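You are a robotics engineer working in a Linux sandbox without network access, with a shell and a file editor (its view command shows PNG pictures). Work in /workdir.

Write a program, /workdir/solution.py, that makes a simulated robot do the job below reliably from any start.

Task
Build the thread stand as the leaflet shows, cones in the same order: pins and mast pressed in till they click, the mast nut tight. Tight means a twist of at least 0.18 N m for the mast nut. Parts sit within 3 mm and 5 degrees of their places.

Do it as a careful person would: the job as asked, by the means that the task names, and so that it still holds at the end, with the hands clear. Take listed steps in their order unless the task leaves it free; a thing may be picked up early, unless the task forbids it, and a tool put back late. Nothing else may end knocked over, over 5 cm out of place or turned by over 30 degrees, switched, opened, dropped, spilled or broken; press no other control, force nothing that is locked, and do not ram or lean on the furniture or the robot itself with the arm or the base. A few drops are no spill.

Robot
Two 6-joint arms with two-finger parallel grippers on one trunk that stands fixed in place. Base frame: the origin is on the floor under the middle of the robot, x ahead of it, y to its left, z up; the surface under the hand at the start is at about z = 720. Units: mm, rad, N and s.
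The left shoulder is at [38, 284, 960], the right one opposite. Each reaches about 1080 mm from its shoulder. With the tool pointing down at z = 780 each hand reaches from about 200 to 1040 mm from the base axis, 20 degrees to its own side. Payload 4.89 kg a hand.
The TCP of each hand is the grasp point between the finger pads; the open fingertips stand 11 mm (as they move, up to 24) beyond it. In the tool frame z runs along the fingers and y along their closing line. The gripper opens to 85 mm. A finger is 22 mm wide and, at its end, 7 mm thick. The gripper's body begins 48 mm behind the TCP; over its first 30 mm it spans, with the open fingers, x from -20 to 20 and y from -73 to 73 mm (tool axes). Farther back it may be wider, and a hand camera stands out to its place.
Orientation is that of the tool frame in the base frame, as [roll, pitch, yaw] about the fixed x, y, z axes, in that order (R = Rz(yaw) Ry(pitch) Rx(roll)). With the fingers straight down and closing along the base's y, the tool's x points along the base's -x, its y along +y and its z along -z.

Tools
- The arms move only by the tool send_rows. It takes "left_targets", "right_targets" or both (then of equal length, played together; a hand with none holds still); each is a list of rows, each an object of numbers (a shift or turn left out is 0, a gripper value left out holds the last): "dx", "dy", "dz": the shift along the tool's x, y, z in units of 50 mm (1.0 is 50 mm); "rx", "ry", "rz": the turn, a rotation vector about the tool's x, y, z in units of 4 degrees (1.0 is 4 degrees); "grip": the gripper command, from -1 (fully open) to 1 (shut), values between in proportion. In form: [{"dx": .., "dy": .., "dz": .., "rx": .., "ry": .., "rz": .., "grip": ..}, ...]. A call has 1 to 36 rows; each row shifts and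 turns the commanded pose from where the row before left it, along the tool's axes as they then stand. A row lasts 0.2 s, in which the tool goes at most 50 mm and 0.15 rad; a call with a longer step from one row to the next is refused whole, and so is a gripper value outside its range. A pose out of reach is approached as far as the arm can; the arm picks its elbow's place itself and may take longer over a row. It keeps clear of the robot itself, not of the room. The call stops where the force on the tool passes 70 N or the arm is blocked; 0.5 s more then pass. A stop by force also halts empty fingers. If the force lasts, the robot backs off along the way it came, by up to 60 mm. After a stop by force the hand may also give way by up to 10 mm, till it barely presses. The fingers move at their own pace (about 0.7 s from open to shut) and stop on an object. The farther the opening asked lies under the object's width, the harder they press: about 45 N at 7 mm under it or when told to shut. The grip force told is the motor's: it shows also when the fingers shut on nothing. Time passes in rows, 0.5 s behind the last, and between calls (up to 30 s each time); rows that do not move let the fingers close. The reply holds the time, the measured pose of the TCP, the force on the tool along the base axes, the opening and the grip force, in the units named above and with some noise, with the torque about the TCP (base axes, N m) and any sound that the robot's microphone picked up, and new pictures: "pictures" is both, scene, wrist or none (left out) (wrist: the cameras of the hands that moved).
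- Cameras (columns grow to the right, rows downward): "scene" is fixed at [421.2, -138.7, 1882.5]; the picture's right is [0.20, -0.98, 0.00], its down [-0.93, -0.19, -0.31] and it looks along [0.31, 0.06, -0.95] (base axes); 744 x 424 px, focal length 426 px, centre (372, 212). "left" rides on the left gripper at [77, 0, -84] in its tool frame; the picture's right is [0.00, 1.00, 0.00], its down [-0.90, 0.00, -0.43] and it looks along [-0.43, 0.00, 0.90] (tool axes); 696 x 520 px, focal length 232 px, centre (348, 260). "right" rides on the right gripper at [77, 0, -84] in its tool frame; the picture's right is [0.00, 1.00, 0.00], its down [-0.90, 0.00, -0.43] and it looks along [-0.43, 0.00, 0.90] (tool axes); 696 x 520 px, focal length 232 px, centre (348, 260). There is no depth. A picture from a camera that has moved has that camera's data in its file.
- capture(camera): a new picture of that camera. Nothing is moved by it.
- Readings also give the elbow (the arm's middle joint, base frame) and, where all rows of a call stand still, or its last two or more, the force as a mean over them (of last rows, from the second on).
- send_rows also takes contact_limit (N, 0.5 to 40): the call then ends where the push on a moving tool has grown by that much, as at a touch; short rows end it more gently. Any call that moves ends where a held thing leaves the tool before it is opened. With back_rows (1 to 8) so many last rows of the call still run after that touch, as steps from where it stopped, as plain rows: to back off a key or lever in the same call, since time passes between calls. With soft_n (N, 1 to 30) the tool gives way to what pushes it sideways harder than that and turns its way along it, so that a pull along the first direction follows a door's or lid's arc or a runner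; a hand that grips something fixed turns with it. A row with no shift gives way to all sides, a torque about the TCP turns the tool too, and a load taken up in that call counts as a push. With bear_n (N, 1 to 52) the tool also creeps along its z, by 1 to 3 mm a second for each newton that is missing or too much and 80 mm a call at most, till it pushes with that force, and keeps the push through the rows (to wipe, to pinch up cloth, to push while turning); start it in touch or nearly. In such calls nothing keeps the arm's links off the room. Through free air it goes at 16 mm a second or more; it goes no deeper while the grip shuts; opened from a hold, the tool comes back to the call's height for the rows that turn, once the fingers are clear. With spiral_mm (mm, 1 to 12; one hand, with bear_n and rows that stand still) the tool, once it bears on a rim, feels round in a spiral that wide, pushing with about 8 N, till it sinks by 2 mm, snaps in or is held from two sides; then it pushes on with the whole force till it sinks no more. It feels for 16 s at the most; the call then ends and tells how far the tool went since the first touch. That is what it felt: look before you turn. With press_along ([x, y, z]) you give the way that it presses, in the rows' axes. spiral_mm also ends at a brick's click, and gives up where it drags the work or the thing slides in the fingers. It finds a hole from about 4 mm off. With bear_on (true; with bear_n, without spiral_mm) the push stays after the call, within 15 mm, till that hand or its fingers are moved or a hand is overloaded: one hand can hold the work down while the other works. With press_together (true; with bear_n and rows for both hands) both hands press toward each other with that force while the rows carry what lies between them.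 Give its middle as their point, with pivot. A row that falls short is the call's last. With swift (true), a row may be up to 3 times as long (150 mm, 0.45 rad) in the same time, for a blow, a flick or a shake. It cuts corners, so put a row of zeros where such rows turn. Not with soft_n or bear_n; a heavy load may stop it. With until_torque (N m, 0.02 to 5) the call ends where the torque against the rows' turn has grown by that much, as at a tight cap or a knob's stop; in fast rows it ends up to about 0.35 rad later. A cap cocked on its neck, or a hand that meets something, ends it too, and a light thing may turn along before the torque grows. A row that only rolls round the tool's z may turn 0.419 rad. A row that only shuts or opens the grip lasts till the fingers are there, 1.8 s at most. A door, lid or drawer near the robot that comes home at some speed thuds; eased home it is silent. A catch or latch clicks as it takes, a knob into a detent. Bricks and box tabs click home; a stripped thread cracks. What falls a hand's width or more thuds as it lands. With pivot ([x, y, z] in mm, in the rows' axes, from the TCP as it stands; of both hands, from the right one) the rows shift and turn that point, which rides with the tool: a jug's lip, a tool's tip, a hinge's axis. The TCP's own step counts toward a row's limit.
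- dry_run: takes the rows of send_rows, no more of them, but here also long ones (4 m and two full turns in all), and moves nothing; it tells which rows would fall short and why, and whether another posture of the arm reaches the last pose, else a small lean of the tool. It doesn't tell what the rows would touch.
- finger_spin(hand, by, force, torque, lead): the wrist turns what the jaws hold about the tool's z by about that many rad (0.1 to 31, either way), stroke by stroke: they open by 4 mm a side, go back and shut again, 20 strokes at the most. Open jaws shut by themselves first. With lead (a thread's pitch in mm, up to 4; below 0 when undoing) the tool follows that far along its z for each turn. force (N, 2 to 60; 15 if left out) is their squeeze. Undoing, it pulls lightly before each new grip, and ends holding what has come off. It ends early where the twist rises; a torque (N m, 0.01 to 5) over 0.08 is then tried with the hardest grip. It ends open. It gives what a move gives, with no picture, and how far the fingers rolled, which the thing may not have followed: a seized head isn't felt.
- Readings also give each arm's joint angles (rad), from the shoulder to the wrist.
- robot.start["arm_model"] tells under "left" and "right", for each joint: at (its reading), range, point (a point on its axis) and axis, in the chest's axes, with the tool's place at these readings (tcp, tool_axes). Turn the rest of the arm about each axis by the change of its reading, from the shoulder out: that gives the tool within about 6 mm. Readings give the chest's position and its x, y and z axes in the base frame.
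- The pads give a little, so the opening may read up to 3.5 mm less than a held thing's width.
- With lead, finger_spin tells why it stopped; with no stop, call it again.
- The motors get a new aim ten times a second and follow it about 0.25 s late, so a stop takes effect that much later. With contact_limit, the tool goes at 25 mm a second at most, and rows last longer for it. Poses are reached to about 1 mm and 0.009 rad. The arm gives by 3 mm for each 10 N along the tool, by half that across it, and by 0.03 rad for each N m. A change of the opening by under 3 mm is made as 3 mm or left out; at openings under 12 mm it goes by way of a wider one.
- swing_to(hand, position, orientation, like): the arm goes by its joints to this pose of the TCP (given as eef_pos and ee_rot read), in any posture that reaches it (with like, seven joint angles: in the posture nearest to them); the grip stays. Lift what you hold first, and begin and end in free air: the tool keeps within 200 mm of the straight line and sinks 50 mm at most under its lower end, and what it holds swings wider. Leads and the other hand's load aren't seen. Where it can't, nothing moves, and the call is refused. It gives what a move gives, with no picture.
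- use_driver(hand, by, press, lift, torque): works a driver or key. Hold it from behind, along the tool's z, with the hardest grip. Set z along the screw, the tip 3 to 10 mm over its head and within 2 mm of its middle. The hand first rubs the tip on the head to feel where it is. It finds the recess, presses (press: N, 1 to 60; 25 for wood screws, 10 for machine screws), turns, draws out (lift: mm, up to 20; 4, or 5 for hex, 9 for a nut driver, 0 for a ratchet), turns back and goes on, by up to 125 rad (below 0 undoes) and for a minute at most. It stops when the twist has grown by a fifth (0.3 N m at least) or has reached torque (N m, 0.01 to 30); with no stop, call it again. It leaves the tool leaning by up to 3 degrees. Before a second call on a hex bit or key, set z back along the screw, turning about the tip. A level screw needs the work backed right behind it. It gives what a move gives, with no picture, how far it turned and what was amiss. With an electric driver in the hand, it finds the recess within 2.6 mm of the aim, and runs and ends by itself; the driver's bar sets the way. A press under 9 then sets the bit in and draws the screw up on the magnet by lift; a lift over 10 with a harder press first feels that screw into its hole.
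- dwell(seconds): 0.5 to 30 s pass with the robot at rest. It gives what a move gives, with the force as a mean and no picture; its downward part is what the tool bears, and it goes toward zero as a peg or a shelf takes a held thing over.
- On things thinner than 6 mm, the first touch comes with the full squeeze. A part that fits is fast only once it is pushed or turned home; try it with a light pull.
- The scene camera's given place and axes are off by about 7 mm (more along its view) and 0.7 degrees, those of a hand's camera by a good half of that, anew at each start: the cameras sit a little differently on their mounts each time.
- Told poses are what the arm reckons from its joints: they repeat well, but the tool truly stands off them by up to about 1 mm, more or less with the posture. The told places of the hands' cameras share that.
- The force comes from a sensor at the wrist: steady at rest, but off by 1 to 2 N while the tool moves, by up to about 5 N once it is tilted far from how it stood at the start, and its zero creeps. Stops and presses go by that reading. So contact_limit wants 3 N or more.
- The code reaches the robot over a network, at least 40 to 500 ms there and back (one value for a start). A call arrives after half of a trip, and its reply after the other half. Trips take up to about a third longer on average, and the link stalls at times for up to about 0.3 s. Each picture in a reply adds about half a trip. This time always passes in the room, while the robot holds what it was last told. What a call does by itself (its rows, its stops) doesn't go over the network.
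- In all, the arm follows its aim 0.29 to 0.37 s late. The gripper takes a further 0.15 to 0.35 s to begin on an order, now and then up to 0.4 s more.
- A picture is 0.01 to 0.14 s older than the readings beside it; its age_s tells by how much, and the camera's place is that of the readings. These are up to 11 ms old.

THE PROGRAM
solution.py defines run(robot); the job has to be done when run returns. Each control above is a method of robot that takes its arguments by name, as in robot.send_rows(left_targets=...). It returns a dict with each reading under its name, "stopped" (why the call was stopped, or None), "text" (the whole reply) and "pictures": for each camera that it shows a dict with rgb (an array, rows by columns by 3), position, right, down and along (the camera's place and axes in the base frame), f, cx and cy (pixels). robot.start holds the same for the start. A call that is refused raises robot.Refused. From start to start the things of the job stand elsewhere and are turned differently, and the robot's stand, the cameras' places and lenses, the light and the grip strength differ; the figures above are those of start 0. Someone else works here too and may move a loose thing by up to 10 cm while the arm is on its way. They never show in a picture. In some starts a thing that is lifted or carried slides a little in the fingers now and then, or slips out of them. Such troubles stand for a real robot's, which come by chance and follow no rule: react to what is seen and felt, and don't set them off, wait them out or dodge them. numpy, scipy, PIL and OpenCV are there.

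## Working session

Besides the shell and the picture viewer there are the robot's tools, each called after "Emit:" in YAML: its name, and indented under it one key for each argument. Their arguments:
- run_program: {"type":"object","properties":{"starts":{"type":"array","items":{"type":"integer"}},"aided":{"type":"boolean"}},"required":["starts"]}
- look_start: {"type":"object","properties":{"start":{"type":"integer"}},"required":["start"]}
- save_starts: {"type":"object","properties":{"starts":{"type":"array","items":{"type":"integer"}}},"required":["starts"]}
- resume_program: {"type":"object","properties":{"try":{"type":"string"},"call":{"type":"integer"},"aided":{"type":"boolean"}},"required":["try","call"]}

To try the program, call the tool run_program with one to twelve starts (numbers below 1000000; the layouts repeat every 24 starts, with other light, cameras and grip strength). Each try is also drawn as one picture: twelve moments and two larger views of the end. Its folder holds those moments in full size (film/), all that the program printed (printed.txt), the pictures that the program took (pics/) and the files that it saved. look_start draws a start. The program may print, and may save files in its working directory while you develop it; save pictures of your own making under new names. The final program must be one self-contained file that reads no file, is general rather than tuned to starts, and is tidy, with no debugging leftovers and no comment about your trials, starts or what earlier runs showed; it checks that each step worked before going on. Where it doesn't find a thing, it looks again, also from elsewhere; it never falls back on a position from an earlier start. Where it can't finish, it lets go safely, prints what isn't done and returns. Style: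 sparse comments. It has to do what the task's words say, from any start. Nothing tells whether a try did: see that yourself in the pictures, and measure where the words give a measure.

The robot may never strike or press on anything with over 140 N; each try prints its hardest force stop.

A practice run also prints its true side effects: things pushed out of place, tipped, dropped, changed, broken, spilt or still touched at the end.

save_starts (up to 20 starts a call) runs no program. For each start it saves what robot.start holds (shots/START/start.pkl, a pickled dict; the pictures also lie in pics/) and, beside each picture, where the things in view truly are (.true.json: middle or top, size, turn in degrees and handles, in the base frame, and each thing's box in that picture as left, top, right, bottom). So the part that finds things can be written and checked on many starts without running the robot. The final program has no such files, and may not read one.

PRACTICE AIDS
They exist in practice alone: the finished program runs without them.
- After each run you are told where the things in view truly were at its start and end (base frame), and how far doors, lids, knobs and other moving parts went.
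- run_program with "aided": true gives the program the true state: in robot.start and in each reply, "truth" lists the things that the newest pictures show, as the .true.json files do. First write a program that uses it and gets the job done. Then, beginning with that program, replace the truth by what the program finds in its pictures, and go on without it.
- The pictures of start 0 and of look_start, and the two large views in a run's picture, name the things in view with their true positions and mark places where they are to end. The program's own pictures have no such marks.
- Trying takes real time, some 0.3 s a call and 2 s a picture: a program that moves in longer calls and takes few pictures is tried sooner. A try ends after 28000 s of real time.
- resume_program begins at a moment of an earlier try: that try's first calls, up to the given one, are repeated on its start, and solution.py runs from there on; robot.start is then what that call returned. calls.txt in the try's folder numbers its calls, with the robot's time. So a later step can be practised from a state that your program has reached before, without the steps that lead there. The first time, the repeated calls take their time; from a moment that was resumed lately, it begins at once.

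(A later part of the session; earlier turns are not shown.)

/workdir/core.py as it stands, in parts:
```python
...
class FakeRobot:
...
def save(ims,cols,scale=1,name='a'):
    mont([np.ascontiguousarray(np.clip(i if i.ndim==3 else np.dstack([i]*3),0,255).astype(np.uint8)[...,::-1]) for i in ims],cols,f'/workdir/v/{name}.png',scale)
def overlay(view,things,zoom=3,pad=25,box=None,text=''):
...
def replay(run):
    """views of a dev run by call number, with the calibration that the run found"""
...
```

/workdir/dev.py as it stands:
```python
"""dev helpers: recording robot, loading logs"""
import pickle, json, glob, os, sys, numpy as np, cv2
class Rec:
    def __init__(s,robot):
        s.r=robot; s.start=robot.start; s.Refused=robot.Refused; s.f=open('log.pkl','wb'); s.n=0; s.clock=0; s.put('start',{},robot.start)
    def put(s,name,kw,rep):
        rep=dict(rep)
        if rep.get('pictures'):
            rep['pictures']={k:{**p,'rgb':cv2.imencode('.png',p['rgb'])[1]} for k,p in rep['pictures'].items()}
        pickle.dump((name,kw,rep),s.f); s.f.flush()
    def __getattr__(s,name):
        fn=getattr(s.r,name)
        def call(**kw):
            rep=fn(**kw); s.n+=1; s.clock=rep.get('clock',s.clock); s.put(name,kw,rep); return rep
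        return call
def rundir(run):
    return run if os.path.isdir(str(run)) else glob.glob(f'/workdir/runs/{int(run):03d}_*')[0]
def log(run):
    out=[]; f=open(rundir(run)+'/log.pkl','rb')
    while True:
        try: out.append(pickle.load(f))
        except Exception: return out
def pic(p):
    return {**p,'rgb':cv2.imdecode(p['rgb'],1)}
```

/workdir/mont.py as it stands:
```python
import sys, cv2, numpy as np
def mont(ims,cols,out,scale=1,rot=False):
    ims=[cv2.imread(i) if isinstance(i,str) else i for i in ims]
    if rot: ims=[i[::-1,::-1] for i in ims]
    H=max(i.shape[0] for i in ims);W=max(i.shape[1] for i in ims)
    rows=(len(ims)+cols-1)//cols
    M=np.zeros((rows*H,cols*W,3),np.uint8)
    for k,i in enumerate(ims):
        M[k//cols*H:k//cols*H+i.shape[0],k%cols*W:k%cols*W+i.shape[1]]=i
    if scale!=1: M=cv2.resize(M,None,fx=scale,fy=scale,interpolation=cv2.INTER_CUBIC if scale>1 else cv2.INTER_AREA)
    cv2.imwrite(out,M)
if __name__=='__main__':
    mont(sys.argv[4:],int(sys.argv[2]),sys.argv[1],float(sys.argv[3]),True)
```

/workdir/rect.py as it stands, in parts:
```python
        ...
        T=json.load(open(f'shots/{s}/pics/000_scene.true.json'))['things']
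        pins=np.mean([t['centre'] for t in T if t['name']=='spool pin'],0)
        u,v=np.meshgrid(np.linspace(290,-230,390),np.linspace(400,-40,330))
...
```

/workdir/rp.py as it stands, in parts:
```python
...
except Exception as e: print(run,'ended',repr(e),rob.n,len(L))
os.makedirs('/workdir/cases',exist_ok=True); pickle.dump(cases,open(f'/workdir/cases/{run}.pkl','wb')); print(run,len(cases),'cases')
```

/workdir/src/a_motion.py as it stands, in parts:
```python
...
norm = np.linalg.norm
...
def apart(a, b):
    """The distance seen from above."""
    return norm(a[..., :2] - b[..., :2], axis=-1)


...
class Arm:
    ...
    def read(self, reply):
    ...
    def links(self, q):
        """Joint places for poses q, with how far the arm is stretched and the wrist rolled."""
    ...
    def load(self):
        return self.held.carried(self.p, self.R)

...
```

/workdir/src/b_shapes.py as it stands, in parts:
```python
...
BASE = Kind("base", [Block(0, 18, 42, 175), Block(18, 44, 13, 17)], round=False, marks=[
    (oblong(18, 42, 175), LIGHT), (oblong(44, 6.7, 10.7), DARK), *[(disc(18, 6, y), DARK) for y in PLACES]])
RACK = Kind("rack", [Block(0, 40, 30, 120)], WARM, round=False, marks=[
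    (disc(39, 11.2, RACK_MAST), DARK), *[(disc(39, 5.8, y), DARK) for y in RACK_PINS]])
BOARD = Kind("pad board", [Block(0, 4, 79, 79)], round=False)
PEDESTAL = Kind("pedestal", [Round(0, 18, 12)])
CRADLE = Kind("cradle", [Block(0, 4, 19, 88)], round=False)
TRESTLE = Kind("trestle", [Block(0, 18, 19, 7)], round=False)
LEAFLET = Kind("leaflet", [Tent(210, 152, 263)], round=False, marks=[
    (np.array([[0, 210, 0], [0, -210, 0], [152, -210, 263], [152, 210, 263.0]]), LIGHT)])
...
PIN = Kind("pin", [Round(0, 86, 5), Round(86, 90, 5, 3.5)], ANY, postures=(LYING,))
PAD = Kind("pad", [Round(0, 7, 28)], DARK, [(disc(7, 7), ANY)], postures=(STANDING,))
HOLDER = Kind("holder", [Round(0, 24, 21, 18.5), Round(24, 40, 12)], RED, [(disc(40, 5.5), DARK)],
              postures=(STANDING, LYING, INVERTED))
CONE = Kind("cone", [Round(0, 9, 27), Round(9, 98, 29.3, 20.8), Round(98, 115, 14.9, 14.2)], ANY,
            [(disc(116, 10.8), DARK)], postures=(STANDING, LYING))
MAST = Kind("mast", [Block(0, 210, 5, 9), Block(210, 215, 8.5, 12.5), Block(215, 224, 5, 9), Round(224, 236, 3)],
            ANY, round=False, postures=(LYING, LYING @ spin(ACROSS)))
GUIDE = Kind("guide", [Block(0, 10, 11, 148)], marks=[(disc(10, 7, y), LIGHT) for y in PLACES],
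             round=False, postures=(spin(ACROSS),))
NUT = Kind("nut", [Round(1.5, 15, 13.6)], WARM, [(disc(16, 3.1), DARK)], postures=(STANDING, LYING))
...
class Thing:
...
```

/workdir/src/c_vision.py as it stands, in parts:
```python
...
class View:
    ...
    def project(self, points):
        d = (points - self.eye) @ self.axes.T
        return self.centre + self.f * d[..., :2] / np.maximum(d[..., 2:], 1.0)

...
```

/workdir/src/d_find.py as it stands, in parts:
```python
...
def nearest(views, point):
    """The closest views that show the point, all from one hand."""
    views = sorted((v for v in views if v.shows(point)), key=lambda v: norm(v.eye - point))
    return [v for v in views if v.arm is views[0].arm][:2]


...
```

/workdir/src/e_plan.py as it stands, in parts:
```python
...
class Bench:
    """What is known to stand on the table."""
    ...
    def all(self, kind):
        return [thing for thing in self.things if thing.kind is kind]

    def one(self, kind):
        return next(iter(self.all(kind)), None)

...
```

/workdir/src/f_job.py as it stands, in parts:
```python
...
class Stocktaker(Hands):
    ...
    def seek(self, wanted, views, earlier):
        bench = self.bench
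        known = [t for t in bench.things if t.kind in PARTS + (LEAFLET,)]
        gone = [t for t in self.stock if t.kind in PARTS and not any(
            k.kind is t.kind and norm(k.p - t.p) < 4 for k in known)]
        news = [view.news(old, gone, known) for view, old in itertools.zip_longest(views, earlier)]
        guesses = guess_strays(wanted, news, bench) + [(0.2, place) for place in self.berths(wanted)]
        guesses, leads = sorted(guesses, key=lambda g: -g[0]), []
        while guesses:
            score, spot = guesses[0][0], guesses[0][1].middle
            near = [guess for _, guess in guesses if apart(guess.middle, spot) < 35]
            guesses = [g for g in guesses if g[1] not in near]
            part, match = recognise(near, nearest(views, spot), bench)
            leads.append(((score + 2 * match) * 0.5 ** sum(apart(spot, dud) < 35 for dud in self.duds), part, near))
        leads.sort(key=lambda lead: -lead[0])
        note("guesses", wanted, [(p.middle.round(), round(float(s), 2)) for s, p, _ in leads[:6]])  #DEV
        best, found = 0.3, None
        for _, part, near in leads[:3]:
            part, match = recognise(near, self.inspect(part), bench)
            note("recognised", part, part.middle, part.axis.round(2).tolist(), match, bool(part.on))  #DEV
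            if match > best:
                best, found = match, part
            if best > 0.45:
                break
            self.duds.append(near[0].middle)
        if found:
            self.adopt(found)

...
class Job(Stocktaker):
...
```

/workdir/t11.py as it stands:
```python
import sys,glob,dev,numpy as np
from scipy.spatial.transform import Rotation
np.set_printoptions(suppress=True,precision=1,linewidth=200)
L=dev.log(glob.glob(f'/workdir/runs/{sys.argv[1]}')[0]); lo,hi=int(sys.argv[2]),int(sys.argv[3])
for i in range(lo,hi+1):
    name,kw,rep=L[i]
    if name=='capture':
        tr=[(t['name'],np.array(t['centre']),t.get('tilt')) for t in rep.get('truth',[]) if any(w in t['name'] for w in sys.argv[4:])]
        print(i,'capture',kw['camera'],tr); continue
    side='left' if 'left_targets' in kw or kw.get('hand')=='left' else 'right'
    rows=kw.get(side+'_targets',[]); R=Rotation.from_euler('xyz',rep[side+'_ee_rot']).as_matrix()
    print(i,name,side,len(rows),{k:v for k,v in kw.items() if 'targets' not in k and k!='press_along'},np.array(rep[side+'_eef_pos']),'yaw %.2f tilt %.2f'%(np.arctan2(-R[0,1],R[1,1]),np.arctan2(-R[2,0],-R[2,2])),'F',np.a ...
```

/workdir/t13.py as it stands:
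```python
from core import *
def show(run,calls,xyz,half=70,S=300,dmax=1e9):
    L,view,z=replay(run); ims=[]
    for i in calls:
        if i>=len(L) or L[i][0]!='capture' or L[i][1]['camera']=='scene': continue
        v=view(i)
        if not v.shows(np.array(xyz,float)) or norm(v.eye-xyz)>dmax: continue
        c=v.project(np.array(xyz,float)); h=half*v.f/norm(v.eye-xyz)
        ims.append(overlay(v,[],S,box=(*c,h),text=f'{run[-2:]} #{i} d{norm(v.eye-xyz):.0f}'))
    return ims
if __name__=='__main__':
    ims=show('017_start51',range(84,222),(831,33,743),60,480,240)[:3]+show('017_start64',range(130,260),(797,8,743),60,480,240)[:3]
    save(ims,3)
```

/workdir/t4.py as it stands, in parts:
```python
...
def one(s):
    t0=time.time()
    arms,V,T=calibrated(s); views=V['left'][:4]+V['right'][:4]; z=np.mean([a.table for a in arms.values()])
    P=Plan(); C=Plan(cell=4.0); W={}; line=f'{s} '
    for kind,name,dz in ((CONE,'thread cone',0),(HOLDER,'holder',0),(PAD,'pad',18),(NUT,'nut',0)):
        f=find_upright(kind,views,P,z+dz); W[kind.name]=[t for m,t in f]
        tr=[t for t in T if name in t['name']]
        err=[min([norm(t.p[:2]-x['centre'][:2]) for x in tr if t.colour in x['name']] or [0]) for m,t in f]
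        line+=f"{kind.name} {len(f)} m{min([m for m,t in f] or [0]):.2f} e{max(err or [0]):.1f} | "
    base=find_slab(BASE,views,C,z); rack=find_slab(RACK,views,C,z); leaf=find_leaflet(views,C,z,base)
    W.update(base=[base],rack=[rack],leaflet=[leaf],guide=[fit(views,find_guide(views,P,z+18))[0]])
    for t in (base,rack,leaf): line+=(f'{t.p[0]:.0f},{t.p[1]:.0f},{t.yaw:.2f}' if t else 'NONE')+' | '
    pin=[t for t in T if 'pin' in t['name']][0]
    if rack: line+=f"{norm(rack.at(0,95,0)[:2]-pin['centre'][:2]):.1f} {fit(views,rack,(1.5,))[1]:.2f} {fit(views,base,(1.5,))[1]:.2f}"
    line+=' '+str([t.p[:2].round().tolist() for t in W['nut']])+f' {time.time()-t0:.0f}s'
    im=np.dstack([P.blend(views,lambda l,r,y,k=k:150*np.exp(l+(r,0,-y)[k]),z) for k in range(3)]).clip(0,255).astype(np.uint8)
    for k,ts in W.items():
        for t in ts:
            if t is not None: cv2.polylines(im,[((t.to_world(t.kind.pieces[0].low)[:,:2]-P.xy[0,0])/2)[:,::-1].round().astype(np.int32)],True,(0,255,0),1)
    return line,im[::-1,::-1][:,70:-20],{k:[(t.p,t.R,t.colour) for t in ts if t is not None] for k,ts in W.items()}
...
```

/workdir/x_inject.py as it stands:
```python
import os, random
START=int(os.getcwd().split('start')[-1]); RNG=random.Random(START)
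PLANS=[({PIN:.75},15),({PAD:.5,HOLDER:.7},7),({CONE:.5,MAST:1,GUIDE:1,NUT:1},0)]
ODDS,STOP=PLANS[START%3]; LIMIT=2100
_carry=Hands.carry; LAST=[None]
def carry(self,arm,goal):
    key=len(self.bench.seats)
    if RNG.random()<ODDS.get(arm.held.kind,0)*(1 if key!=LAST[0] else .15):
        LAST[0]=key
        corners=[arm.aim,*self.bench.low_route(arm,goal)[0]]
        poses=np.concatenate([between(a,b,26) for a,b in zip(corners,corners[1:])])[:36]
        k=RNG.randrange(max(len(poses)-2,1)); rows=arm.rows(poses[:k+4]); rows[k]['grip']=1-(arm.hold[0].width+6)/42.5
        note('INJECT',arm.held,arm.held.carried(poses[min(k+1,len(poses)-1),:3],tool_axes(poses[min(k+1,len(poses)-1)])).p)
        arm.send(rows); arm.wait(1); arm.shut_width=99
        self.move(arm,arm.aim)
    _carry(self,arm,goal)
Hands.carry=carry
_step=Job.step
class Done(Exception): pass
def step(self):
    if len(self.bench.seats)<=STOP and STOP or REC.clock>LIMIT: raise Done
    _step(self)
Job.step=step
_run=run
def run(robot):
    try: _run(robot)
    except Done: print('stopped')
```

View /workdir/v/a.png

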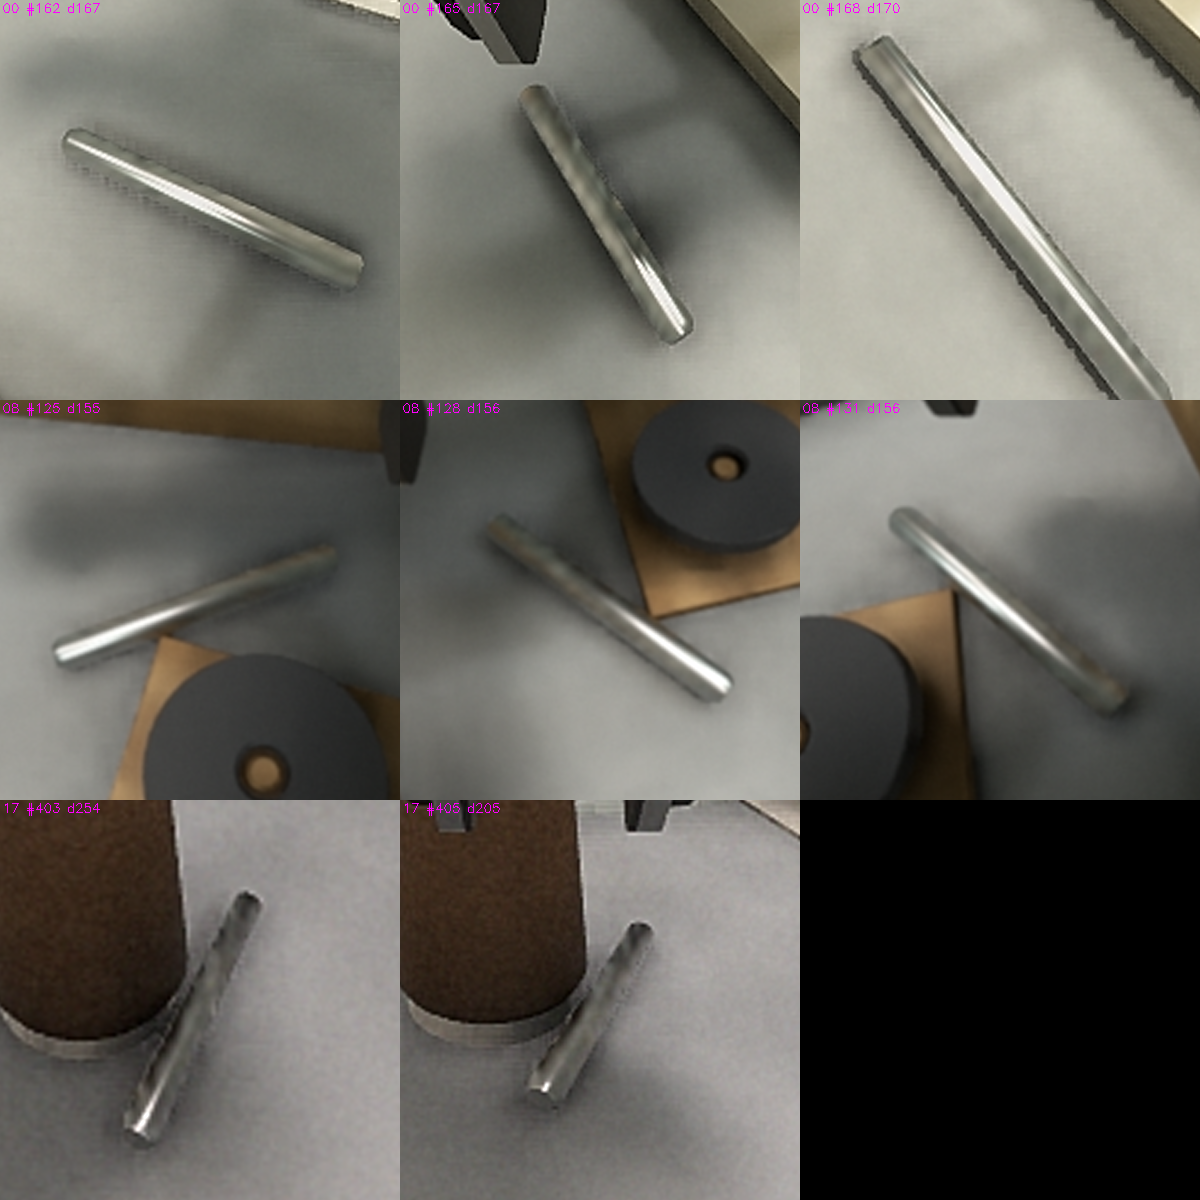

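```bash
cd /workdir
cat > h.py <<'E'
from core import *
KINDS={k.name:k for k in (BASE,RACK,BOARD,PEDESTAL,CRADLE,TRESTLE,LEAFLET,PIN,PAD,HOLDER,CONE,MAST,GUIDE,NUT)}
TRUE={'pin':'spool pin','pad':'pad','holder':'holder','cone':'thread cone','mast':'mast','guide':'guide','nut':'nut'}
def things(ds,pool=None):
    out=[Thing(KINDS[d['kind']],d['p'].copy(),d['R'].copy(),d['colour'],None,d['mounted']) for d in ds]
    for t,d in zip(out,ds):
        if d['on']: t.on=next(o for o in (pool or out) if o.kind.name==d['on'])
    return out
def bench_of(c):
    b=Bench(); b.z,b.wall=c['z'],c['wall']; b.things=things(c['things']); b.seats=things(c['seats'],b.things); return b
def truth_of(c,L,b,lo,hi):
    """true centres of unaccounted parts of the wanted kind"""
    w=c['wanted']; out={}
    for i in range(lo,min(hi+1,len(L))):
        for t in L[i][2].get('truth',[]):
            if TRUE[w['kind']] in t['name'] and w['colour'] in t['name'] and 'board' not in t['name'] and not(w['kind']=='mast' and 'nut' in t['name']) and 'cradle' not in t['name']:
                p=np.array(t['centre'],float)
                if all(norm(p-k.middle)>8 for k in b.all(KINDS[w['kind']])): out[tuple(np.round(p/10))]=(p,t.get('tilt'))
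    return list(out.values())
def load_cases(pattern='*'):
    for f in sorted(glob.glob(f'/workdir/cases/{pattern}.pkl')):
        cs=pickle.load(open(f,'rb'))
        if not cs: continue
        L,view,z=replay(cs[0]['run'])
        for k,c in enumerate(cs): yield k,c,L,view
E
cat > t31.py <<'E'
from h import *
import sys
out=[]
for k,c,L,view in load_cases():
    b=bench_of(c); seen=set()
    for j,(lead,ids) in enumerate(c['inspections']):
        if not ids: continue
        tr=truth_of(c,L,b,ids[0],ids[-1]); lead=things([{**lead,'on':None}])[0]
        near=[t for t in tr if apart(t[0],lead.middle)<70]
        out.append(dict(c=c,k=k,j=j,lead=lead.middle,ids=ids,truth=near[0] if near else None,any=bool(tr)))
    print(c['run'][-8:],k,c['n'],c['wanted']['kind'],len(c['earlier']),[ (int(apart(o['truth'][0],o['lead'])) if o['truth'] else '-' if o['any'] else '?') for o in out if o['c'] is c],end=' | ')
pickle.dump(out,open('insp.pkl','wb'))
E
sleep 200; cat rp1.log rp2.log | tail -5; python t31.py
```

```text
020_start112 9 cases
019_start74 23 cases
019_start77 12 cases
019_start81 1 cases
019_start90 1 cases
_start74 0 124 nut 12 ['?'] | _start74 1 265 pin 12 ['?', '?', '?'] | _start74 2 321 pin 0 ['?', '?', '?'] | _start74 3 390 pin 12 ['?', '?', '?'] | _start74 4 446 pin 0 ['?', '?', '?'] | _start74 5 515 pin 12 ['?', '?', '?'] | _start74 6 572 pin 0 ['?', '?', '?'] | _start74 7 641 pin 12 ['?', '?', '?'] | _start74 8 697 pin 0 ['?', '?', '?'] | _start74 9 766 pin 12 ['?', '?', '?'] | _start74 10 822 pin 0 ['?', '?', '?'] | _start74 11 892 pin 12 ['?', '?', '?'] | _start74 12 947 pin 0 ['?', '?', '?'] | _start74 13 1017 pin 12 ['?', '?', '?'] | _start74 14 1073 pin 0 ['?', '?', '?'] | _start74 15 1142 pin 12 ['?', '?', '?'] | _start74 16 1197 pin 0 ['?', '?', '?']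 | _start74 17 1266 pin 12 ['?', '?', '?'] | _start74 18 1323 pin 0 ['?', '?', '?'] | _start74 19 1393 pin 12 ['?', '?', '?'] | _start74 20 1449 pin 0 ['?', '?', '?'] | _start74 21 1512 pin 12 ['?', '?', '?'] | _start74 22 1569 pin 0 ['?', '?', '?'] | _start77 0 124 pin 12 [1] | _start77 1 437 holder 12 [0] | _start77 2 487 holder 12 [0] | _start77 3 537 holder 12 [1] | _start77 4 587 holder 12 ['-', 0] | _start77 5 646 holder 12 ['-', 0] | _start77 6 705 holder 12 ['-', 0] | _start77 7 764 holder 12 ['-', 0] | _start77 8 823 holder 12 ['-', 1] | _start77 9 882 holder 12 ['-', 0] | _start77 10 941 holder 12 ['-', 0] | _start77 11 1000 holder 12 ['-', 0] | _start81 0 378 holder 12 [0] | _start90 0 495 mast 12 ['?'] | start100 0 159 pin 12 [2] | start100 1 263 pad 12 [1] | start100 2 366 pad 12 [1] | start100 3 466 pad 12 [1] | start100 4 565 pad 12 [1] | start100 5 663 holder 12 [0] | start100 6 748 holder 12 [0] | start101 0 310 holder 12 [0] | start101 1 410 cone 12 [1] | start101 2 491 cone 12 [0] | start101 3 574 cone 12 [1, 24, 49] | start101 4 654 cone 12 ['-', 61, 65] | start101 5 707 cone 0 ['-', '-', '-'] | start101 6 766 cone 12 ['-', '-', 21] | start101 7 845 cone 12 [47, '-', '-'] | start101 8 898 cone 0 ['-', '-', '-'] | start101 9 965 cone 12 [37, 43, '-'] | start101 10 1020 cone 0 ['-', '-', '-'] | start101 11 1084 cone 12 ['-', 49, 35] | start101 12 1139 cone 0 ['-', '-', '-'] | start102 0 122 pin 12 [1] | start102 1 213 pin 12 [0] | start102 2 294 pin 12 [1] | start102 3 468 pin 12 ['-', '-', '-'] | start102 4 521 pin 0 ['-', '-', '-'] | start102 5 588 pin 12 ['-', '-', 41] | start102 6 669 pin 12 [8] | start102 7 716 pin 12 [52, 7, 51] | start102 8 781 pin 12 ['-', 55, '-'] | start102 9 859 pin 12 ['-', '-', '-'] | start102 10 912 pin 0 ['-', '-', '-'] |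 start102 11 970 pin 12 ['-', '-', '-'] | start102 12 1023 pin 0 ['-', '-', '-'] | start102 13 1092 pin 12 ['-', 9, 29] | start103 0 119 pin 12 [0] | start103 1 265 pad 12 [0] | start103 2 384 pad 12 [0] | start103 3 473 pad 12 [0] | start103 4 587 holder 12 [1] | start103 5 668 holder 12 [0] | start103 6 757 holder 12 [0] | start104 0 353 cone 12 [1] | start104 1 416 cone 12 [0] | start104 2 521 cone 12 [0] | start104 3 608 cone 12 [0] | start104 4 669 cone 12 [0] | start104 5 732 cone 12 [1] | start104 6 817 cone 12 [0, '-', 37] | start104 7 872 cone 0 ['-', '-', '-'] | start104 8 931 cone 12 [0, '-', '-'] | start104 9 986 cone 0 ['-', '-', '-'] | start106 0 221 pad 12 [0] | start106 1 307 pad 12 [0] | start106 2 397 pad 12 [0] | start106 3 497 holder 12 [1] | start106 4 598 holder 12 [0] | start106 5 661 holder 12 [0] | start106 6 766 holder 12 [0] | start106 7 832 holder 12 [0] | start106 8 895 holder 12 [1] | start108 0 122 pin 12 [1, 49, '-'] | start108 1 200 pin 12 [61, '-', '-'] | start108 2 253 pin 0 ['-', '-', '-'] | start108 3 321 pin 12 [1, 61, '-'] | start108 4 374 pin 0 ['-', '-', '-'] | start108 5 437 pin 12 ['-', '-', '-'] | start108 6 490 pin 0 ['-', '-', '-'] | start108 7 551 pin 12 [63, 58, '-'] | start108 8 604 pin 0 ['-', '-', '-'] | start112 0 119 pin 12 [2] | start112 1 300 pad 12 [1, '-', '-'] | start112 2 378 pad 12 [1] | start112 3 457 pad 12 [1] | start112 4 568 holder 12 [1] | start112 5 664 holder 12 [0] | start112 6 751 holder 12 [0] | start112 7 840 holder 12 [1] | start112 8 897 holder 12 [1] | start113 0 357 cone 12 [0] | start113 1 443 cone 12 [0] | start113 2 526 cone 12 [1, 26, '-'] | start113 3 690 cone 12 [0] | start113 4 779 mast 12 ['?'] | start113 5 884 guide 12 [1] | start113 6 966 guide 12 [0] | start113 7 1031 guide 12 ['-', 0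] | start113 8 1087 guide 12 ['-', 53, '-'] | start113 9 1143 guide 0 [1] | start117 0 122 pin 12 [4] | start117 1 230 pin 12 [1] | start117 2 327 pin 12 ['?'] | start117 3 381 pin 12 ['?', '?', '?'] | start117 4 449 pin 12 ['?', '?', '?'] | start117 5 502 pin 0 ['?', '?', '?'] | start117 6 564 pin 12 ['?', '-', 44] | start117 7 612 pin 0 ['?', '?', '?'] | start117 8 679 pin 12 ['?', '-', '-'] | start117 9 728 pin 0 ['?', '?', '?'] | start117 10 790 pin 12 ['?', '-', '-'] | start117 11 839 pin 0 ['-', '?', '?'] | _start99 0 122 pin 12 [2] | _start99 1 183 pin 12 [0] | _start99 2 281 pin 12 [1] | _start99 3 341 pin 12 [2] | _start99 4 430 pin 12 [6, '-', '-'] | _start99 5 574 pin 12 ['?', '?', '?'] | 
```

```bash
cd /workdir && cat rp2.log | tail -2; cat > t32.py <<'E'
# leads and close recognition for each stray search; argv: pattern, [cases]
from h import *
import sys,core
pat=sys.argv[1]; only=[int(a) for a in sys.argv[2:]]
last=None
for k,c,L,view in load_cases(pat):
    if only and k not in only: continue
    if not c['earlier']: continue
    b=bench_of(c); hi=max([c['n']]+[i for _,ids in c['inspections'] for i in ids])
    tr=truth_of(c,L,b,c['views'][0],hi)
    if not only and (not tr or last is not None and len(tr)==1 and norm(tr[0][0]-last)<3): continue
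    if tr: last=tr[0][0]
    j=Job(FakeRobot(L[0][2])); j.bench=b; j.stock=things(c['stock']); j.base=b.one(BASE)
    wanted=[s for s in b.seats if s.kind.name==c['wanted']['kind'] and s.colour==c['wanted']['colour']][0]
    views=[view(i) for i in c['views']]; earlier=[view(i) for i in c['earlier']]
    log=[]
    def inspect(t):
        lead,ids=min(c['inspections'],key=lambda x:apart(things([{**x[0],'on':None}])[0].middle,t.middle))
        d=apart(things([{**lead,'on':None}])[0].middle,t.middle)
        return [view(i) for i in ids] if d<70 else nearest(views,t.middle)
    err=lambda p: min([norm(p-t[0]) for t in tr],default=-1)
    def note(*a):
        if a[0]=='guesses': log.append('leads '+' '.join(f'{s:.2f}@{err(p):.0f}' for p,s in a[2][:5]))
        if a[0]=='recognised': log.append(f'rec {a[4]:.2f}@{err(a[2]):.0f} t{np.degrees(np.arccos(a[3][2])):.0f}')
    core.note=note; j.inspect=inspect; j.adopt=lambda p: log.append(f'ADOPT@{err(p.middle):.1f}')
    t0=time.time(); j.seek(wanted,views,earlier)
    print(c['run'][-3:],k,c['wanted']['colour'],c['wanted']['kind'],[t[1] for t in tr],*log,f'{time.time()-t0:.0f}s',flush=True)
E
sed -i 's/part, match = recognise(near, self.inspect(part), bench)/part, match = recognise([part] + near, self.inspect(part), bench)/' src/f_job.py
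(OMP_NUM_THREADS=1 python t32.py '020_start10[0-4]' > e1.log 2>&1 &); OMP_NUM_THREADS=1 timeout 570 python t32.py '020_start1[01][6-9]' > e2.log 2>&1; cat e1.log e2.log
```

```text
019_start81 1 cases
019_start90 1 cases
100 0  pin [90] leads 1.71@2 1.30@323 0.72@55 0.61@303 0.50@260 rec 0.75@2 t89 ADOPT@2.1 10s
100 1  pad [16] leads 2.52@2 0.28@438 0.20@359 0.20@251 0.20@174 rec 0.67@2 t16 ADOPT@2.4 7s
100 2  pad [21] leads 2.67@1 0.20@366 0.20@257 0.20@177 rec 0.79@1 t23 ADOPT@1.5 7s
100 3  pad [15] leads 2.09@9 0.20@286 0.20@99 rec 0.62@1 t16 ADOPT@0.9 5s
100 4  pad [12] leads 2.30@2 0.20@71 rec 0.65@1 t11 ADOPT@1.2 5s
100 5  holder [0] leads 2.35@0 0.28@84 0.28@161 0.28@270 0.28@350 rec 0.69@1 t0 ADOPT@1.1 15s
100 6  holder [0] leads 2.40@1 0.28@109 0.28@288 0.28@367 rec 0.80@0 t0 ADOPT@0.5 14s
101 0  holder [0] leads 2.46@0 0.28@348 0.28@438 rec 0.88@1 t0 ADOPT@1.2 16s
101 1 blue cone [0] leads 2.24@1 0.78@200 0.73@274 0.55@45 0.52@61 rec 0.87@1 t0 ADOPT@1.3 10s
101 2 yellow cone [0] leads 2.09@1 0.93@258 0.72@188 0.62@110 0.55@50 rec 0.89@1 t0 ADOPT@0.9 8s
101 3 white cone [73] leads 1.79@5 1.46@22 0.91@51 0.65@234 0.53@65 rec 0.71@2 t73 ADOPT@1.6 13s
101 7 white cone [80] leads 2.16@2 1.35@50 1.28@51 0.94@53 0.81@236 rec 0.61@2 t80 ADOPT@2.2 14s
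106 0  pad [0] leads 2.43@1 0.28@219 0.20@295 0.20@123 rec 0.65@1 t0 ADOPT@1.0 4s
106 1  pad [0] leads 2.39@1 0.20@284 0.20@114 rec 0.59@1 t0 ADOPT@1.0 6s
106 2  pad [24] leads 2.37@9 0.20@138 rec 0.53@1 t24 ADOPT@0.7 7s
106 3  holder [97] leads 1.91@1 0.28@95 0.28@104 0.28@185 0.28@258 rec 0.71@2 t98 ADOPT@2.2 16s
106 4  holder [0] leads 2.51@1 0.28@270 0.28@228 0.28@208 rec 0.88@1 t0 ADOPT@1.5 15s
106 5  holder [0] leads 2.17@4 0.28@214 0.28@176 0.28@177 rec 0.84@2 t0 ADOPT@1.6 15s
106 6  holder [0] leads 2.41@1 0.28@189 rec 0.87@1 t0 ADOPT@0.9 10s
106 7  holder [0] leads 2.07@1 0.28@79 rec 0.70@1 t0 ADOPT@1.3 14s
106 8  holder [97] leads 1.79@2 0.28@126 rec 0.56@2 t98 ADOPT@2.4 9s
108 0  pin [90] leads 1.83@1 0.91@51 0.72@112 0.68@66 0.63@337 rec 0.31@3 t90 rec 0.19@49 t90 rec 0.26@112 t0 ADOPT@3.2 9s
117 0  pin [72] leads 1.11@42 1.01@23 0.88@305 0.65@126 0.59@60 rec 0.14@42 t66 rec 0.64@1 t71 ADOPT@1.2 9s
117 1  pin [90] leads 1.78@4 1.00@35 0.82@573 0.81@57 0.78@109 rec 0.63@2 t89 ADOPT@1.7 8s
117 6  pin [90] leads 1.61@3 0.90@285 0.77@55 0.58@275 0.49@318 rec 0.44@4 t90 rec 0.35@284 t0 rec 0.22@50 t90 ADOPT@4.2 7s
```

```bash
cd /workdir && sleep 240; tail -n +13 e1.log; tail -1 rp2.log; ps aux | grep -E "rp.py|t32" | grep -v grep | awk '{print $10,$12,$13,$14}'
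```

```text
102 0  pin [90] leads 1.70@3 1.19@194 1.10@61 0.81@176 0.70@750 rec 0.65@1 t90 ADOPT@1.0 5s
102 1  pin [90] leads 1.87@10 1.11@256 0.87@60 0.72@157 0.67@341 rec 0.64@1 t90 ADOPT@1.0 5s
102 2  pin [90] leads 1.51@1 1.25@179 0.96@118 0.76@219 0.67@142 rec 0.63@1 t89 ADOPT@1.1 5s
102 3  pin [90] leads 1.63@37 1.33@238 0.84@65 0.83@206 0.75@275 rec 0.69@37 t90 ADOPT@37.2 4s
102 6  pin [90] leads 1.80@6 1.24@364 1.16@178 1.05@49 1.04@52 rec 0.58@1 t90 ADOPT@0.8 6s
103 0  pin [0] leads 1.49@1 0.72@179 0.20@403 0.20@330 0.20@235 rec 0.70@1 t0 ADOPT@0.8 3s
103 1  pad [23] leads 2.30@2 0.33@466 0.28@201 0.20@387 0.20@279 rec 0.63@2 t23 ADOPT@2.0 5s
103 2  pad [0] leads 2.44@1 0.20@105 0.20@76 rec 0.70@1 t0 ADOPT@0.8 3s
103 3  pad [29] leads 2.16@5 0.20@184 rec 0.63@1 t30 ADOPT@0.8 5s
103 4  holder [0] leads 2.06@1 0.28@140 0.28@197 0.28@261 rec 0.88@1 t0 ADOPT@1.4 9s
103 5  holder [97] leads 1.71@2 0.28@132 0.28@221 rec 0.67@1 t99 ADOPT@1.4 8s
103 6  holder [97] leads 1.89@0 0.28@293 rec 0.76@2 t98 ADOPT@1.5 9s
104 0 blue cone [96] leads 2.29@2 0.99@29 0.81@231 0.75@44 0.74@296 rec 0.66@1 t96 ADOPT@1.1 8s
104 1 blue cone [96] leads 2.25@1 0.77@387 0.71@309 0.70@48 0.62@52 rec 0.58@1 t96 ADOPT@1.2 8s
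104 2 yellow cone [0] leads 2.31@1 0.81@489 0.76@409 0.68@220 0.56@47 rec 0.86@1 t0 ADOPT@0.9 8s
104 3 brown cone [0] leads 2.28@0 0.80@232 0.69@55 0.60@46 0.20@169 rec 0.85@1 t0 ADOPT@1.0 7s
104 5 brown cone [0] leads 2.32@1 0.73@274 0.56@51 0.20@95 rec 0.84@1 t0 ADOPT@1.3 7s
104 6 white cone [0] leads 2.18@1 0.71@381 0.39@68 0.33@61 0.31@50 rec 0.73@1 t0 ADOPT@0.7 9s
019_start90 1 cases
6:15 rp.py 019_start95 old2
```

```bash
cd /workdir && cat > t33.py <<'E'
from h import *
import sys
run,k=sys.argv[1],int(sys.argv[2]); c=pickle.load(open(f'cases/{run}.pkl','rb'))[k]; L,view,z=replay(run); b=bench_of(c)
j=Job(FakeRobot(L[0][2])); j.bench=b; j.stock=things(c['stock']); j.base=b.one(BASE)
wanted=[s for s in b.seats if s.kind.name==c['wanted']['kind'] and s.colour==c['wanted']['colour']][0]
views=[view(i) for i in c['views']]; earlier=[view(i) for i in c['earlier']]; ims=[]
def inspect(t):
    print(t.middle,t.axis); vs=nearest(views,t.middle)
    ims.extend(overlay(v,[t],400,box=(*v.project(t.middle),110*v.f/norm(v.eye-t.middle))) for v in vs); return vs[:0]
j.inspect=inspect; j.seek(wanted,views,earlier); print(truth_of(c,L,b,c['views'][0],c['n'])); save(ims[:6],3)
E
python t33.py 020_start102 3
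```

```text
[746.86 -89.71 743.59] [ 0.21 -0.98  0.  ]
[ 896.13 -315.57  771.59] [0. 0. 1.]
[744.47 -66.28 764.86] [0.01 0.96 0.28]
[(array([ 755., -126.,  743.]), 90)]
```

View /workdir/v/a.png

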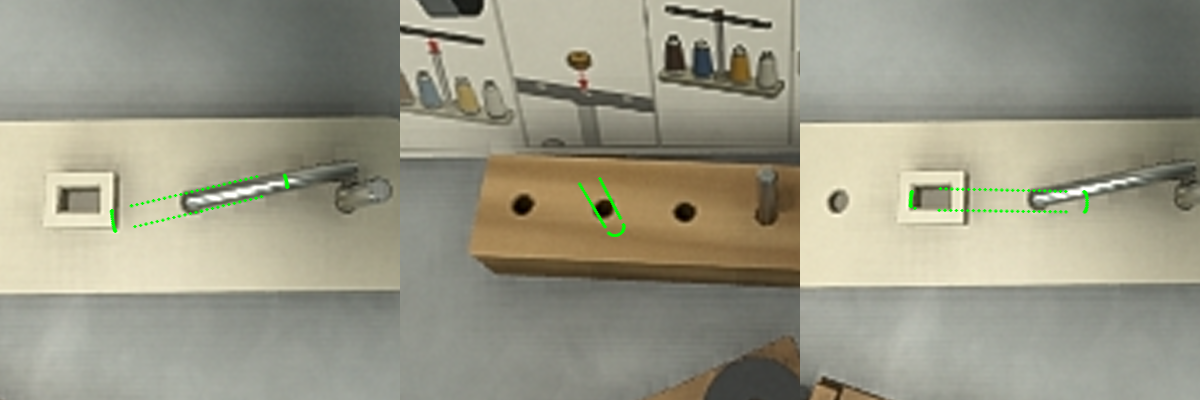

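```bash
cd /workdir && grep -E "^(32[7-9]|33[0-9]|34[0-3]|39[0-9]|40[0-9]|41[01]) " runs/020_start117/notes.txt | grep -v guesses| cut -c1-190 | grep -v stock; python t11.py 020_start117 335 343 cone pin | cut -c1-250 | sed 's/array//g'; python t11.py 020_start117 403 411 pin | cut -c1-220| sed 's/array//g'; grep -E "^(30[0-9]|31[0-2]|35[0-9]|36[0-2]) " runs/020_start102/notes.txt | grep -v -E "guesses|stock"| cut -c1-190;  python t11.py 020_start102 308 312 | cut -c1-200
```

```text
331 t630 recognised pin [979.5  72.2 725.3] [0.78, -0.63, 0.0] 0.59 False
331 t630 ==== pin inf inf None None None
331 t630 aside pin [487.5 -55.  725.3] 22.49 left [937.8  97.5 747.7  -0.2   0.6] [487.5 -50.  747.7  -1.6   0.6]
335 t639 locate pin [ 2.7 -2.8  0. ] 3.40 0.81
337 t641 locate pin [ 1.2 -2.   0. ] 4.72 0.86
341 t648 grasp pin left [942.1  93.3 747.7  -0.2   0.6] [ 2.7 -1.5 10.6] 0.00 30.90 [-0.4  1.3 -2.6]
343 t651 TROUBLE the fingers did not close on the pin
398 t774 recognised pin [ 878.7 -271.3  771.3] [0.0, 0.0, 1.0] 0.11 True
398 t774 ==== pin inf inf None None None
398 t774 aside pin [487.7 -55.  725.3] 26.44 left [941.  102.2 747.7  -0.2   0.6] [487.7 -50.  747.7  -1.6   0.6]
403 t790 locate pin [ 3.9 -1.4  0. ] -3.50 0.74
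405 t792 locate pin [ 2.2 -1.8  0. ] 2.10 0.70
409 t800 grasp pin left [946.9  98.9 747.7  -0.2   0.6] [ 2.9 -1.9  9.8] 0.00 33.00 [-0.4  1.9 -1.7]
411 t803 TROUBLE the fingers did not close on the pin
335 capture left [('cone holder', ([863., 148., 740.]), 0), ('brown thread cone', ([994., 102., 778.]), 0), ('cone holder', ([806., 324., 740.]), 0), ('blue thread cone', ([959., 506., 778.]), 0), ('cone holder', ([781., 437.
336 send_rows left 3 {} [938.4  97.3 817.8] yaw -0.20 tilt 0.62 F [-0.2  2.4 -1.5] w 30.4 0.0  []
337 capture left [('cone holder', ([863., 148., 740.]), 0), ('brown thread cone', ([994., 102., 778.]), 0), ('cone holder', ([806., 324., 740.]), 0), ('blue thread cone', ([959., 506., 778.]), 0), ('cone holder', ([781., 437.
338 send_rows left 1 {} [943.   92.8 803. ] yaw -0.20 tilt 0.62 F [ 0.8  2.3 -2.2] w 30.4 0.0  []
339 send_rows left 2 {'contact_limit': 6} [945.8  92.2 759.9] yaw -0.20 tilt 0.64 F [-0.1  2.2 -2.6] w 30.4 0.1  []
340 send_rows left 1 {} [944.9  91.9 758.4] yaw -0.20 tilt 0.63 F [ 0.1  1.9 -2.7] w 0.0 31.0  []
341 dwell right 0 {'seconds': 0.5} [ 482.  -602.9 1090.4] yaw 0.01 tilt -0.00 F [ 0.5 -0.7  0. ] w 85.2 0.0  []
342 send_rows left 1 {} [945.   92.1 758.5] yaw -0.20 tilt 0.63 F [ 0.2  1.8 -2.6] w 30.0 0.1  []
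343 send_rows left 2 {} [943.   93.3 817.4] yaw -0.20 tilt 0.62 F [ 0.3  2.4 -2.5] w 30.0 0.1  []
403 capture left [('spool pin', ([747., 105., 771.]), 0), ('spool pin', ([747.,  25., 771.]), 0), ('spool pin', ([ 749., -165.,  771.]), 3), ('spool pin', ([980.,  73., 725.]), 90)]
404 send_rows left 3 {} [940.7 101.3 817.2] yaw -0.26 tilt 0.62 F [-0.2  1.7 -2.2] w 30.0 0.1  []
405 capture left [('spool pin', ([747., 105., 771.]), 0), ('spool pin', ([747.,  25., 771.]), 0), ('spool pin', ([ 749., -165.,  771.]), 3), ('spool pin', ([980.,  73., 725.]), 90)]
406 send_rows left 1 {} [947.1  98.2 801.9] yaw -0.26 tilt 0.62 F [ 0.3  1.4 -1.5] w 30.0 0.1  []
407 send_rows left 2 {'contact_limit': 6} [949.5  96.8 757.7] yaw -0.26 tilt 0.63 F [-0.5  1.7 -2.1] w 30.0 0.1  []
408 send_rows left 1 {} [949.7  97.  757.5] yaw -0.26 tilt 0.63 F [-0.1  1.9 -1.9] w 0.0 33.8  []
409 dwell right 0 {'seconds': 0.5} [ 482.6 -605.1 1091.7] yaw 0.01 tilt -0.00 F [ 0.2 -0.5 -0.5] w 85.2 0.0  []
410 send_rows left 1 {} [949.7  97.4 757.9] yaw -0.26 tilt 0.63 F [-0.4  2.2 -1.9] w 30.0 0.1  []
411 send_rows left 2 {} [946.4  98.  817.2] yaw -0.26 tilt 0.62 F [ 0.   1.1 -2.7] w 30.0 0.0  []
303 t553 recognised pin [ 824.9 -160.   724.6] [-0.32, 0.95, 0.02] 0.63 False
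303 t553 ==== pin 5.92 1.82 right [ 816.3 -134.5  747.6    1.9   -0.7] [737.1  16.  798.8   0.8   0.9]
307 t560 locate pin [0.4 1.1 0. ] 0.86 0.85
309 t561 locate pin [0.4 0.2 0. ] 0.00 0.88
312 t567 TROUBLE the hand met something on its way to the pin
351 t627 ==== pin 5.65 2.13 right [ 817.1 -135.2  748.3   -1.2    0.5] [744.3 -70.8 796.9   1.7  -1. ]
355 t635 locate pin [-0.4 -3.2  0. ] -1.72 0.79
357 t636 locate pin [-0.  -1.6  0. ] -0.71 0.79
361 t643 grasp pin right [ 818.  -139.6  748.3   -1.2    0.5] [-0.4  0.4  0. ] 9.60 42.70 [ 0.  -2.6  2.3]
308 send_rows right 3 {} [800.7 -93.5 801.5] yaw 1.90 tilt -0.68 F [ 0.1 -2.7  3. ] w 30.1 0.1  []
309 capture right []
310 send_rows right 1 {} [ 803.5 -101.6  789.9] yaw 1.90 tilt -0.68 F [ 0.  -2.7  2.9] w 30.1 0.0  []
311 send_rows right 2 {'contact_limit': 6} [ 813.1 -128.9  754.8] yaw 1.90 tilt -0.68 F [ 0.8 -4.2  3.3] w 29.6 0.1 ght hand): the force on the tool changed by as much as was a []
312 send_rows right 2 {} [800.8 -91.3 801.2] yaw 1.89 tilt -0.68 F [ 0.  -2.8  2.3] w 30.1 0.1  []
```

```bash
cd /workdir && cat > t29.py <<'E'
from t13 import *
L,view,z=replay('020_start117'); ims=[]
for i in [i for i in range(333,345) if L[i][0]=='capture']+[i for i in range(400,411) if L[i][0]=='capture']:
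    v=view(i); ims.append(overlay(v,[],400,box=(348,300,200),text=str(i)))
L,view,z=replay('020_start102')
for i in [i for i in range(304,312) if L[i][0]=='capture']:
    v=view(i); ims.append(overlay(v,[],400,box=(348,300,200),text=str(i)))
save(ims,3)
E
python t29.py
```

```text
(no output)
```

View /workdir/v/a.png

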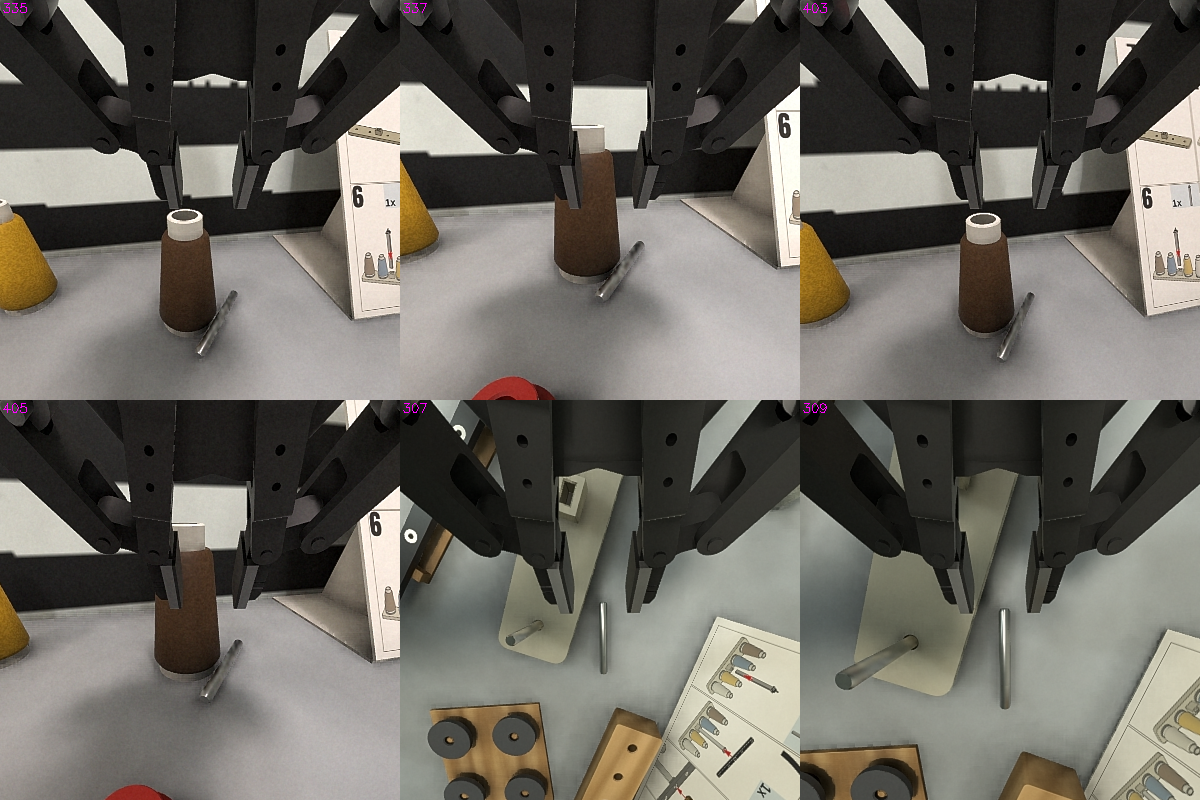

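```bash
cd /workdir && python - <<'E'
from core import *
L=dev.log('/workdir/runs/020_start117')
print(L[339][2]['text']); 
a=Arm(FakeRobot(L[0][2]),'left'); a.read(L[339][2]); l=a.links(a.q); print({k:v for k,v in l.items() if k!='axes'})
l=a.links(np.array([942.1,93.3,747.7,-.2,.62])); print(l['stretch'],l['bend'],l['elbow'])
# all calls that ended far from the aim with no stop
import re
for f in sorted(glob.glob('runs/0[12][90]*/notes.txt')):
    for l in open(f):
        if ' grasp ' in l:
            v=re.findall(r'\[(.*?)\]',l); d=np.array(v[1].split(),float)
            if norm(d)>3: print(f[5:16],l.strip()[:130])
E
```

```text
clock: 645.7
left_eef_pos: [945.8, 92.2, 759.9]
left_ee_rot: [-3.14, 0.636, 2.946]
left_ft_force: [-0.1, 2.2, -2.6]
left_wrist_torque: [-0.29, -0.24, -0.14]
left_grip_width: 30.4
left_gripper_force: 0.1
left_joint angles: [0.215, 1.18, 0.0, 1.011, 2.824, 1.58, 0.016]
left_elbow: [443.1, 330.0, 1122.1]
right_eef_pos: [481.8, -602.8, 1090.5]
right_ee_rot: [3.133, -0.003, -3.133]
right_ft_force: [0.3, -1.0, -0.2]
right_wrist_torque: [0.15, 0.04, 0.0]
right_grip_width: 85.2
right_gripper_force: 0.2
right_joint angles: [-0.703, -0.108, 0.0, 1.806, 1.689, 1.567, -0.712]
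right_elbow: [30.1, -385.0, 1382.9]
left joints allow a turn about the tool's z of: [2.967, -2.967]
the left forearm leant on something, up to 46 N
chest position: [-1.4, -0.1, 960.0]
chest axes: [[1.0, 0.0, 0.0015], [0.0, 1.0, 0.0002], [-0.0015, -0.0002, 1.0]]
hardest press of base, trunk or arm so far: 46 N
{'wrist': array([804.82, 120.27, 954.58]), 'bend': array([726.22, 137.43, 895.19]), 'elbow': array([ 443.34,  336.33, 1123.31]), 'link': array([ 0.79, -0.17,  0.59]), 'outward': array([0.21, 0.98, 0.  ]), 'stretch': np.float64(714.1029949012767), 'roll': np.float64(-0.014774337510113006), 'ok': np.True_}
713.1448777508975 [724.76 138.51 886.56] [ 445.01  336.39 1119.38]
020_start10 159 t276 grasp pin right [ 725.8 -380.7  750.4    1.8   -0.7] [ 0.2 -0.2  3.8] 0.00 26.90 [-0.9 -0.3  8.9]
020_start11 341 t648 grasp pin left [942.1  93.3 747.7  -0.2   0.6] [ 2.7 -1.5 10.6] 0.00 30.90 [-0.4  1.3 -2.6]
020_start11 409 t800 grasp pin left [946.9  98.9 747.7  -0.2   0.6] [ 2.9 -1.9  9.8] 0.00 33.00 [-0.4  1.9 -1.7]
```

```bash
cd /workdir && cat > t34.py <<'E'
from core import *
import sys
for d in sorted(glob.glob(f'/workdir/runs/{sys.argv[1]}')):
    L=dev.log(d); T={}; n=0
    for i,(name,kw,rep) in enumerate(L):
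        for t in rep.get('truth',[]):
            T={k:v for k,v in T.items() if not(v[0]==t['name'] and norm(v[1]-t['centre'])<15)}; T[len(T),i,t['name'],tuple(t['centre'])]=(t['name'],np.array(t['centre']),t.get('foot_top_z'),i)
        ls=[l for l in rep.get('text','').split('\n') if 'leant' in l or 'struck' in l or 'blocked' in l]
        if ls and n<3:
            n+=1; side='left' if 'left' in ls[0] else 'right'; a=Arm(FakeRobot(L[0][2]),side); a.read(rep); l=a.links(a.q)
            print(d[-12:],i,ls,'q',a.q,'bend',l['bend'],'out',l['outward'],'link',l['link'])
            print('    ',[(v[0],v[1].tolist(),v[2][1],v[3]) for v in T.values() if apart(v[1],l['bend']+60*l['outward'])<190 and v[2][1]>790])
E
python t34.py '0[12][790]*'
```

```text
Traceback (most recent call last):
  File "/workdir/t34.py", line 4, in <module>
    L=dev.log(d); T={}; n=0
  File "/workdir/dev.py", line 19, in log
    out=[]; f=open(rundir(run)+'/log.pkl','rb')
              ~~~~^^^^^^^^^^^^^^^^^^^^^^^^^^^^^
FileNotFoundError: [Errno 2] No such file or directory: '/workdir/runs/010_start0/log.pkl'
```

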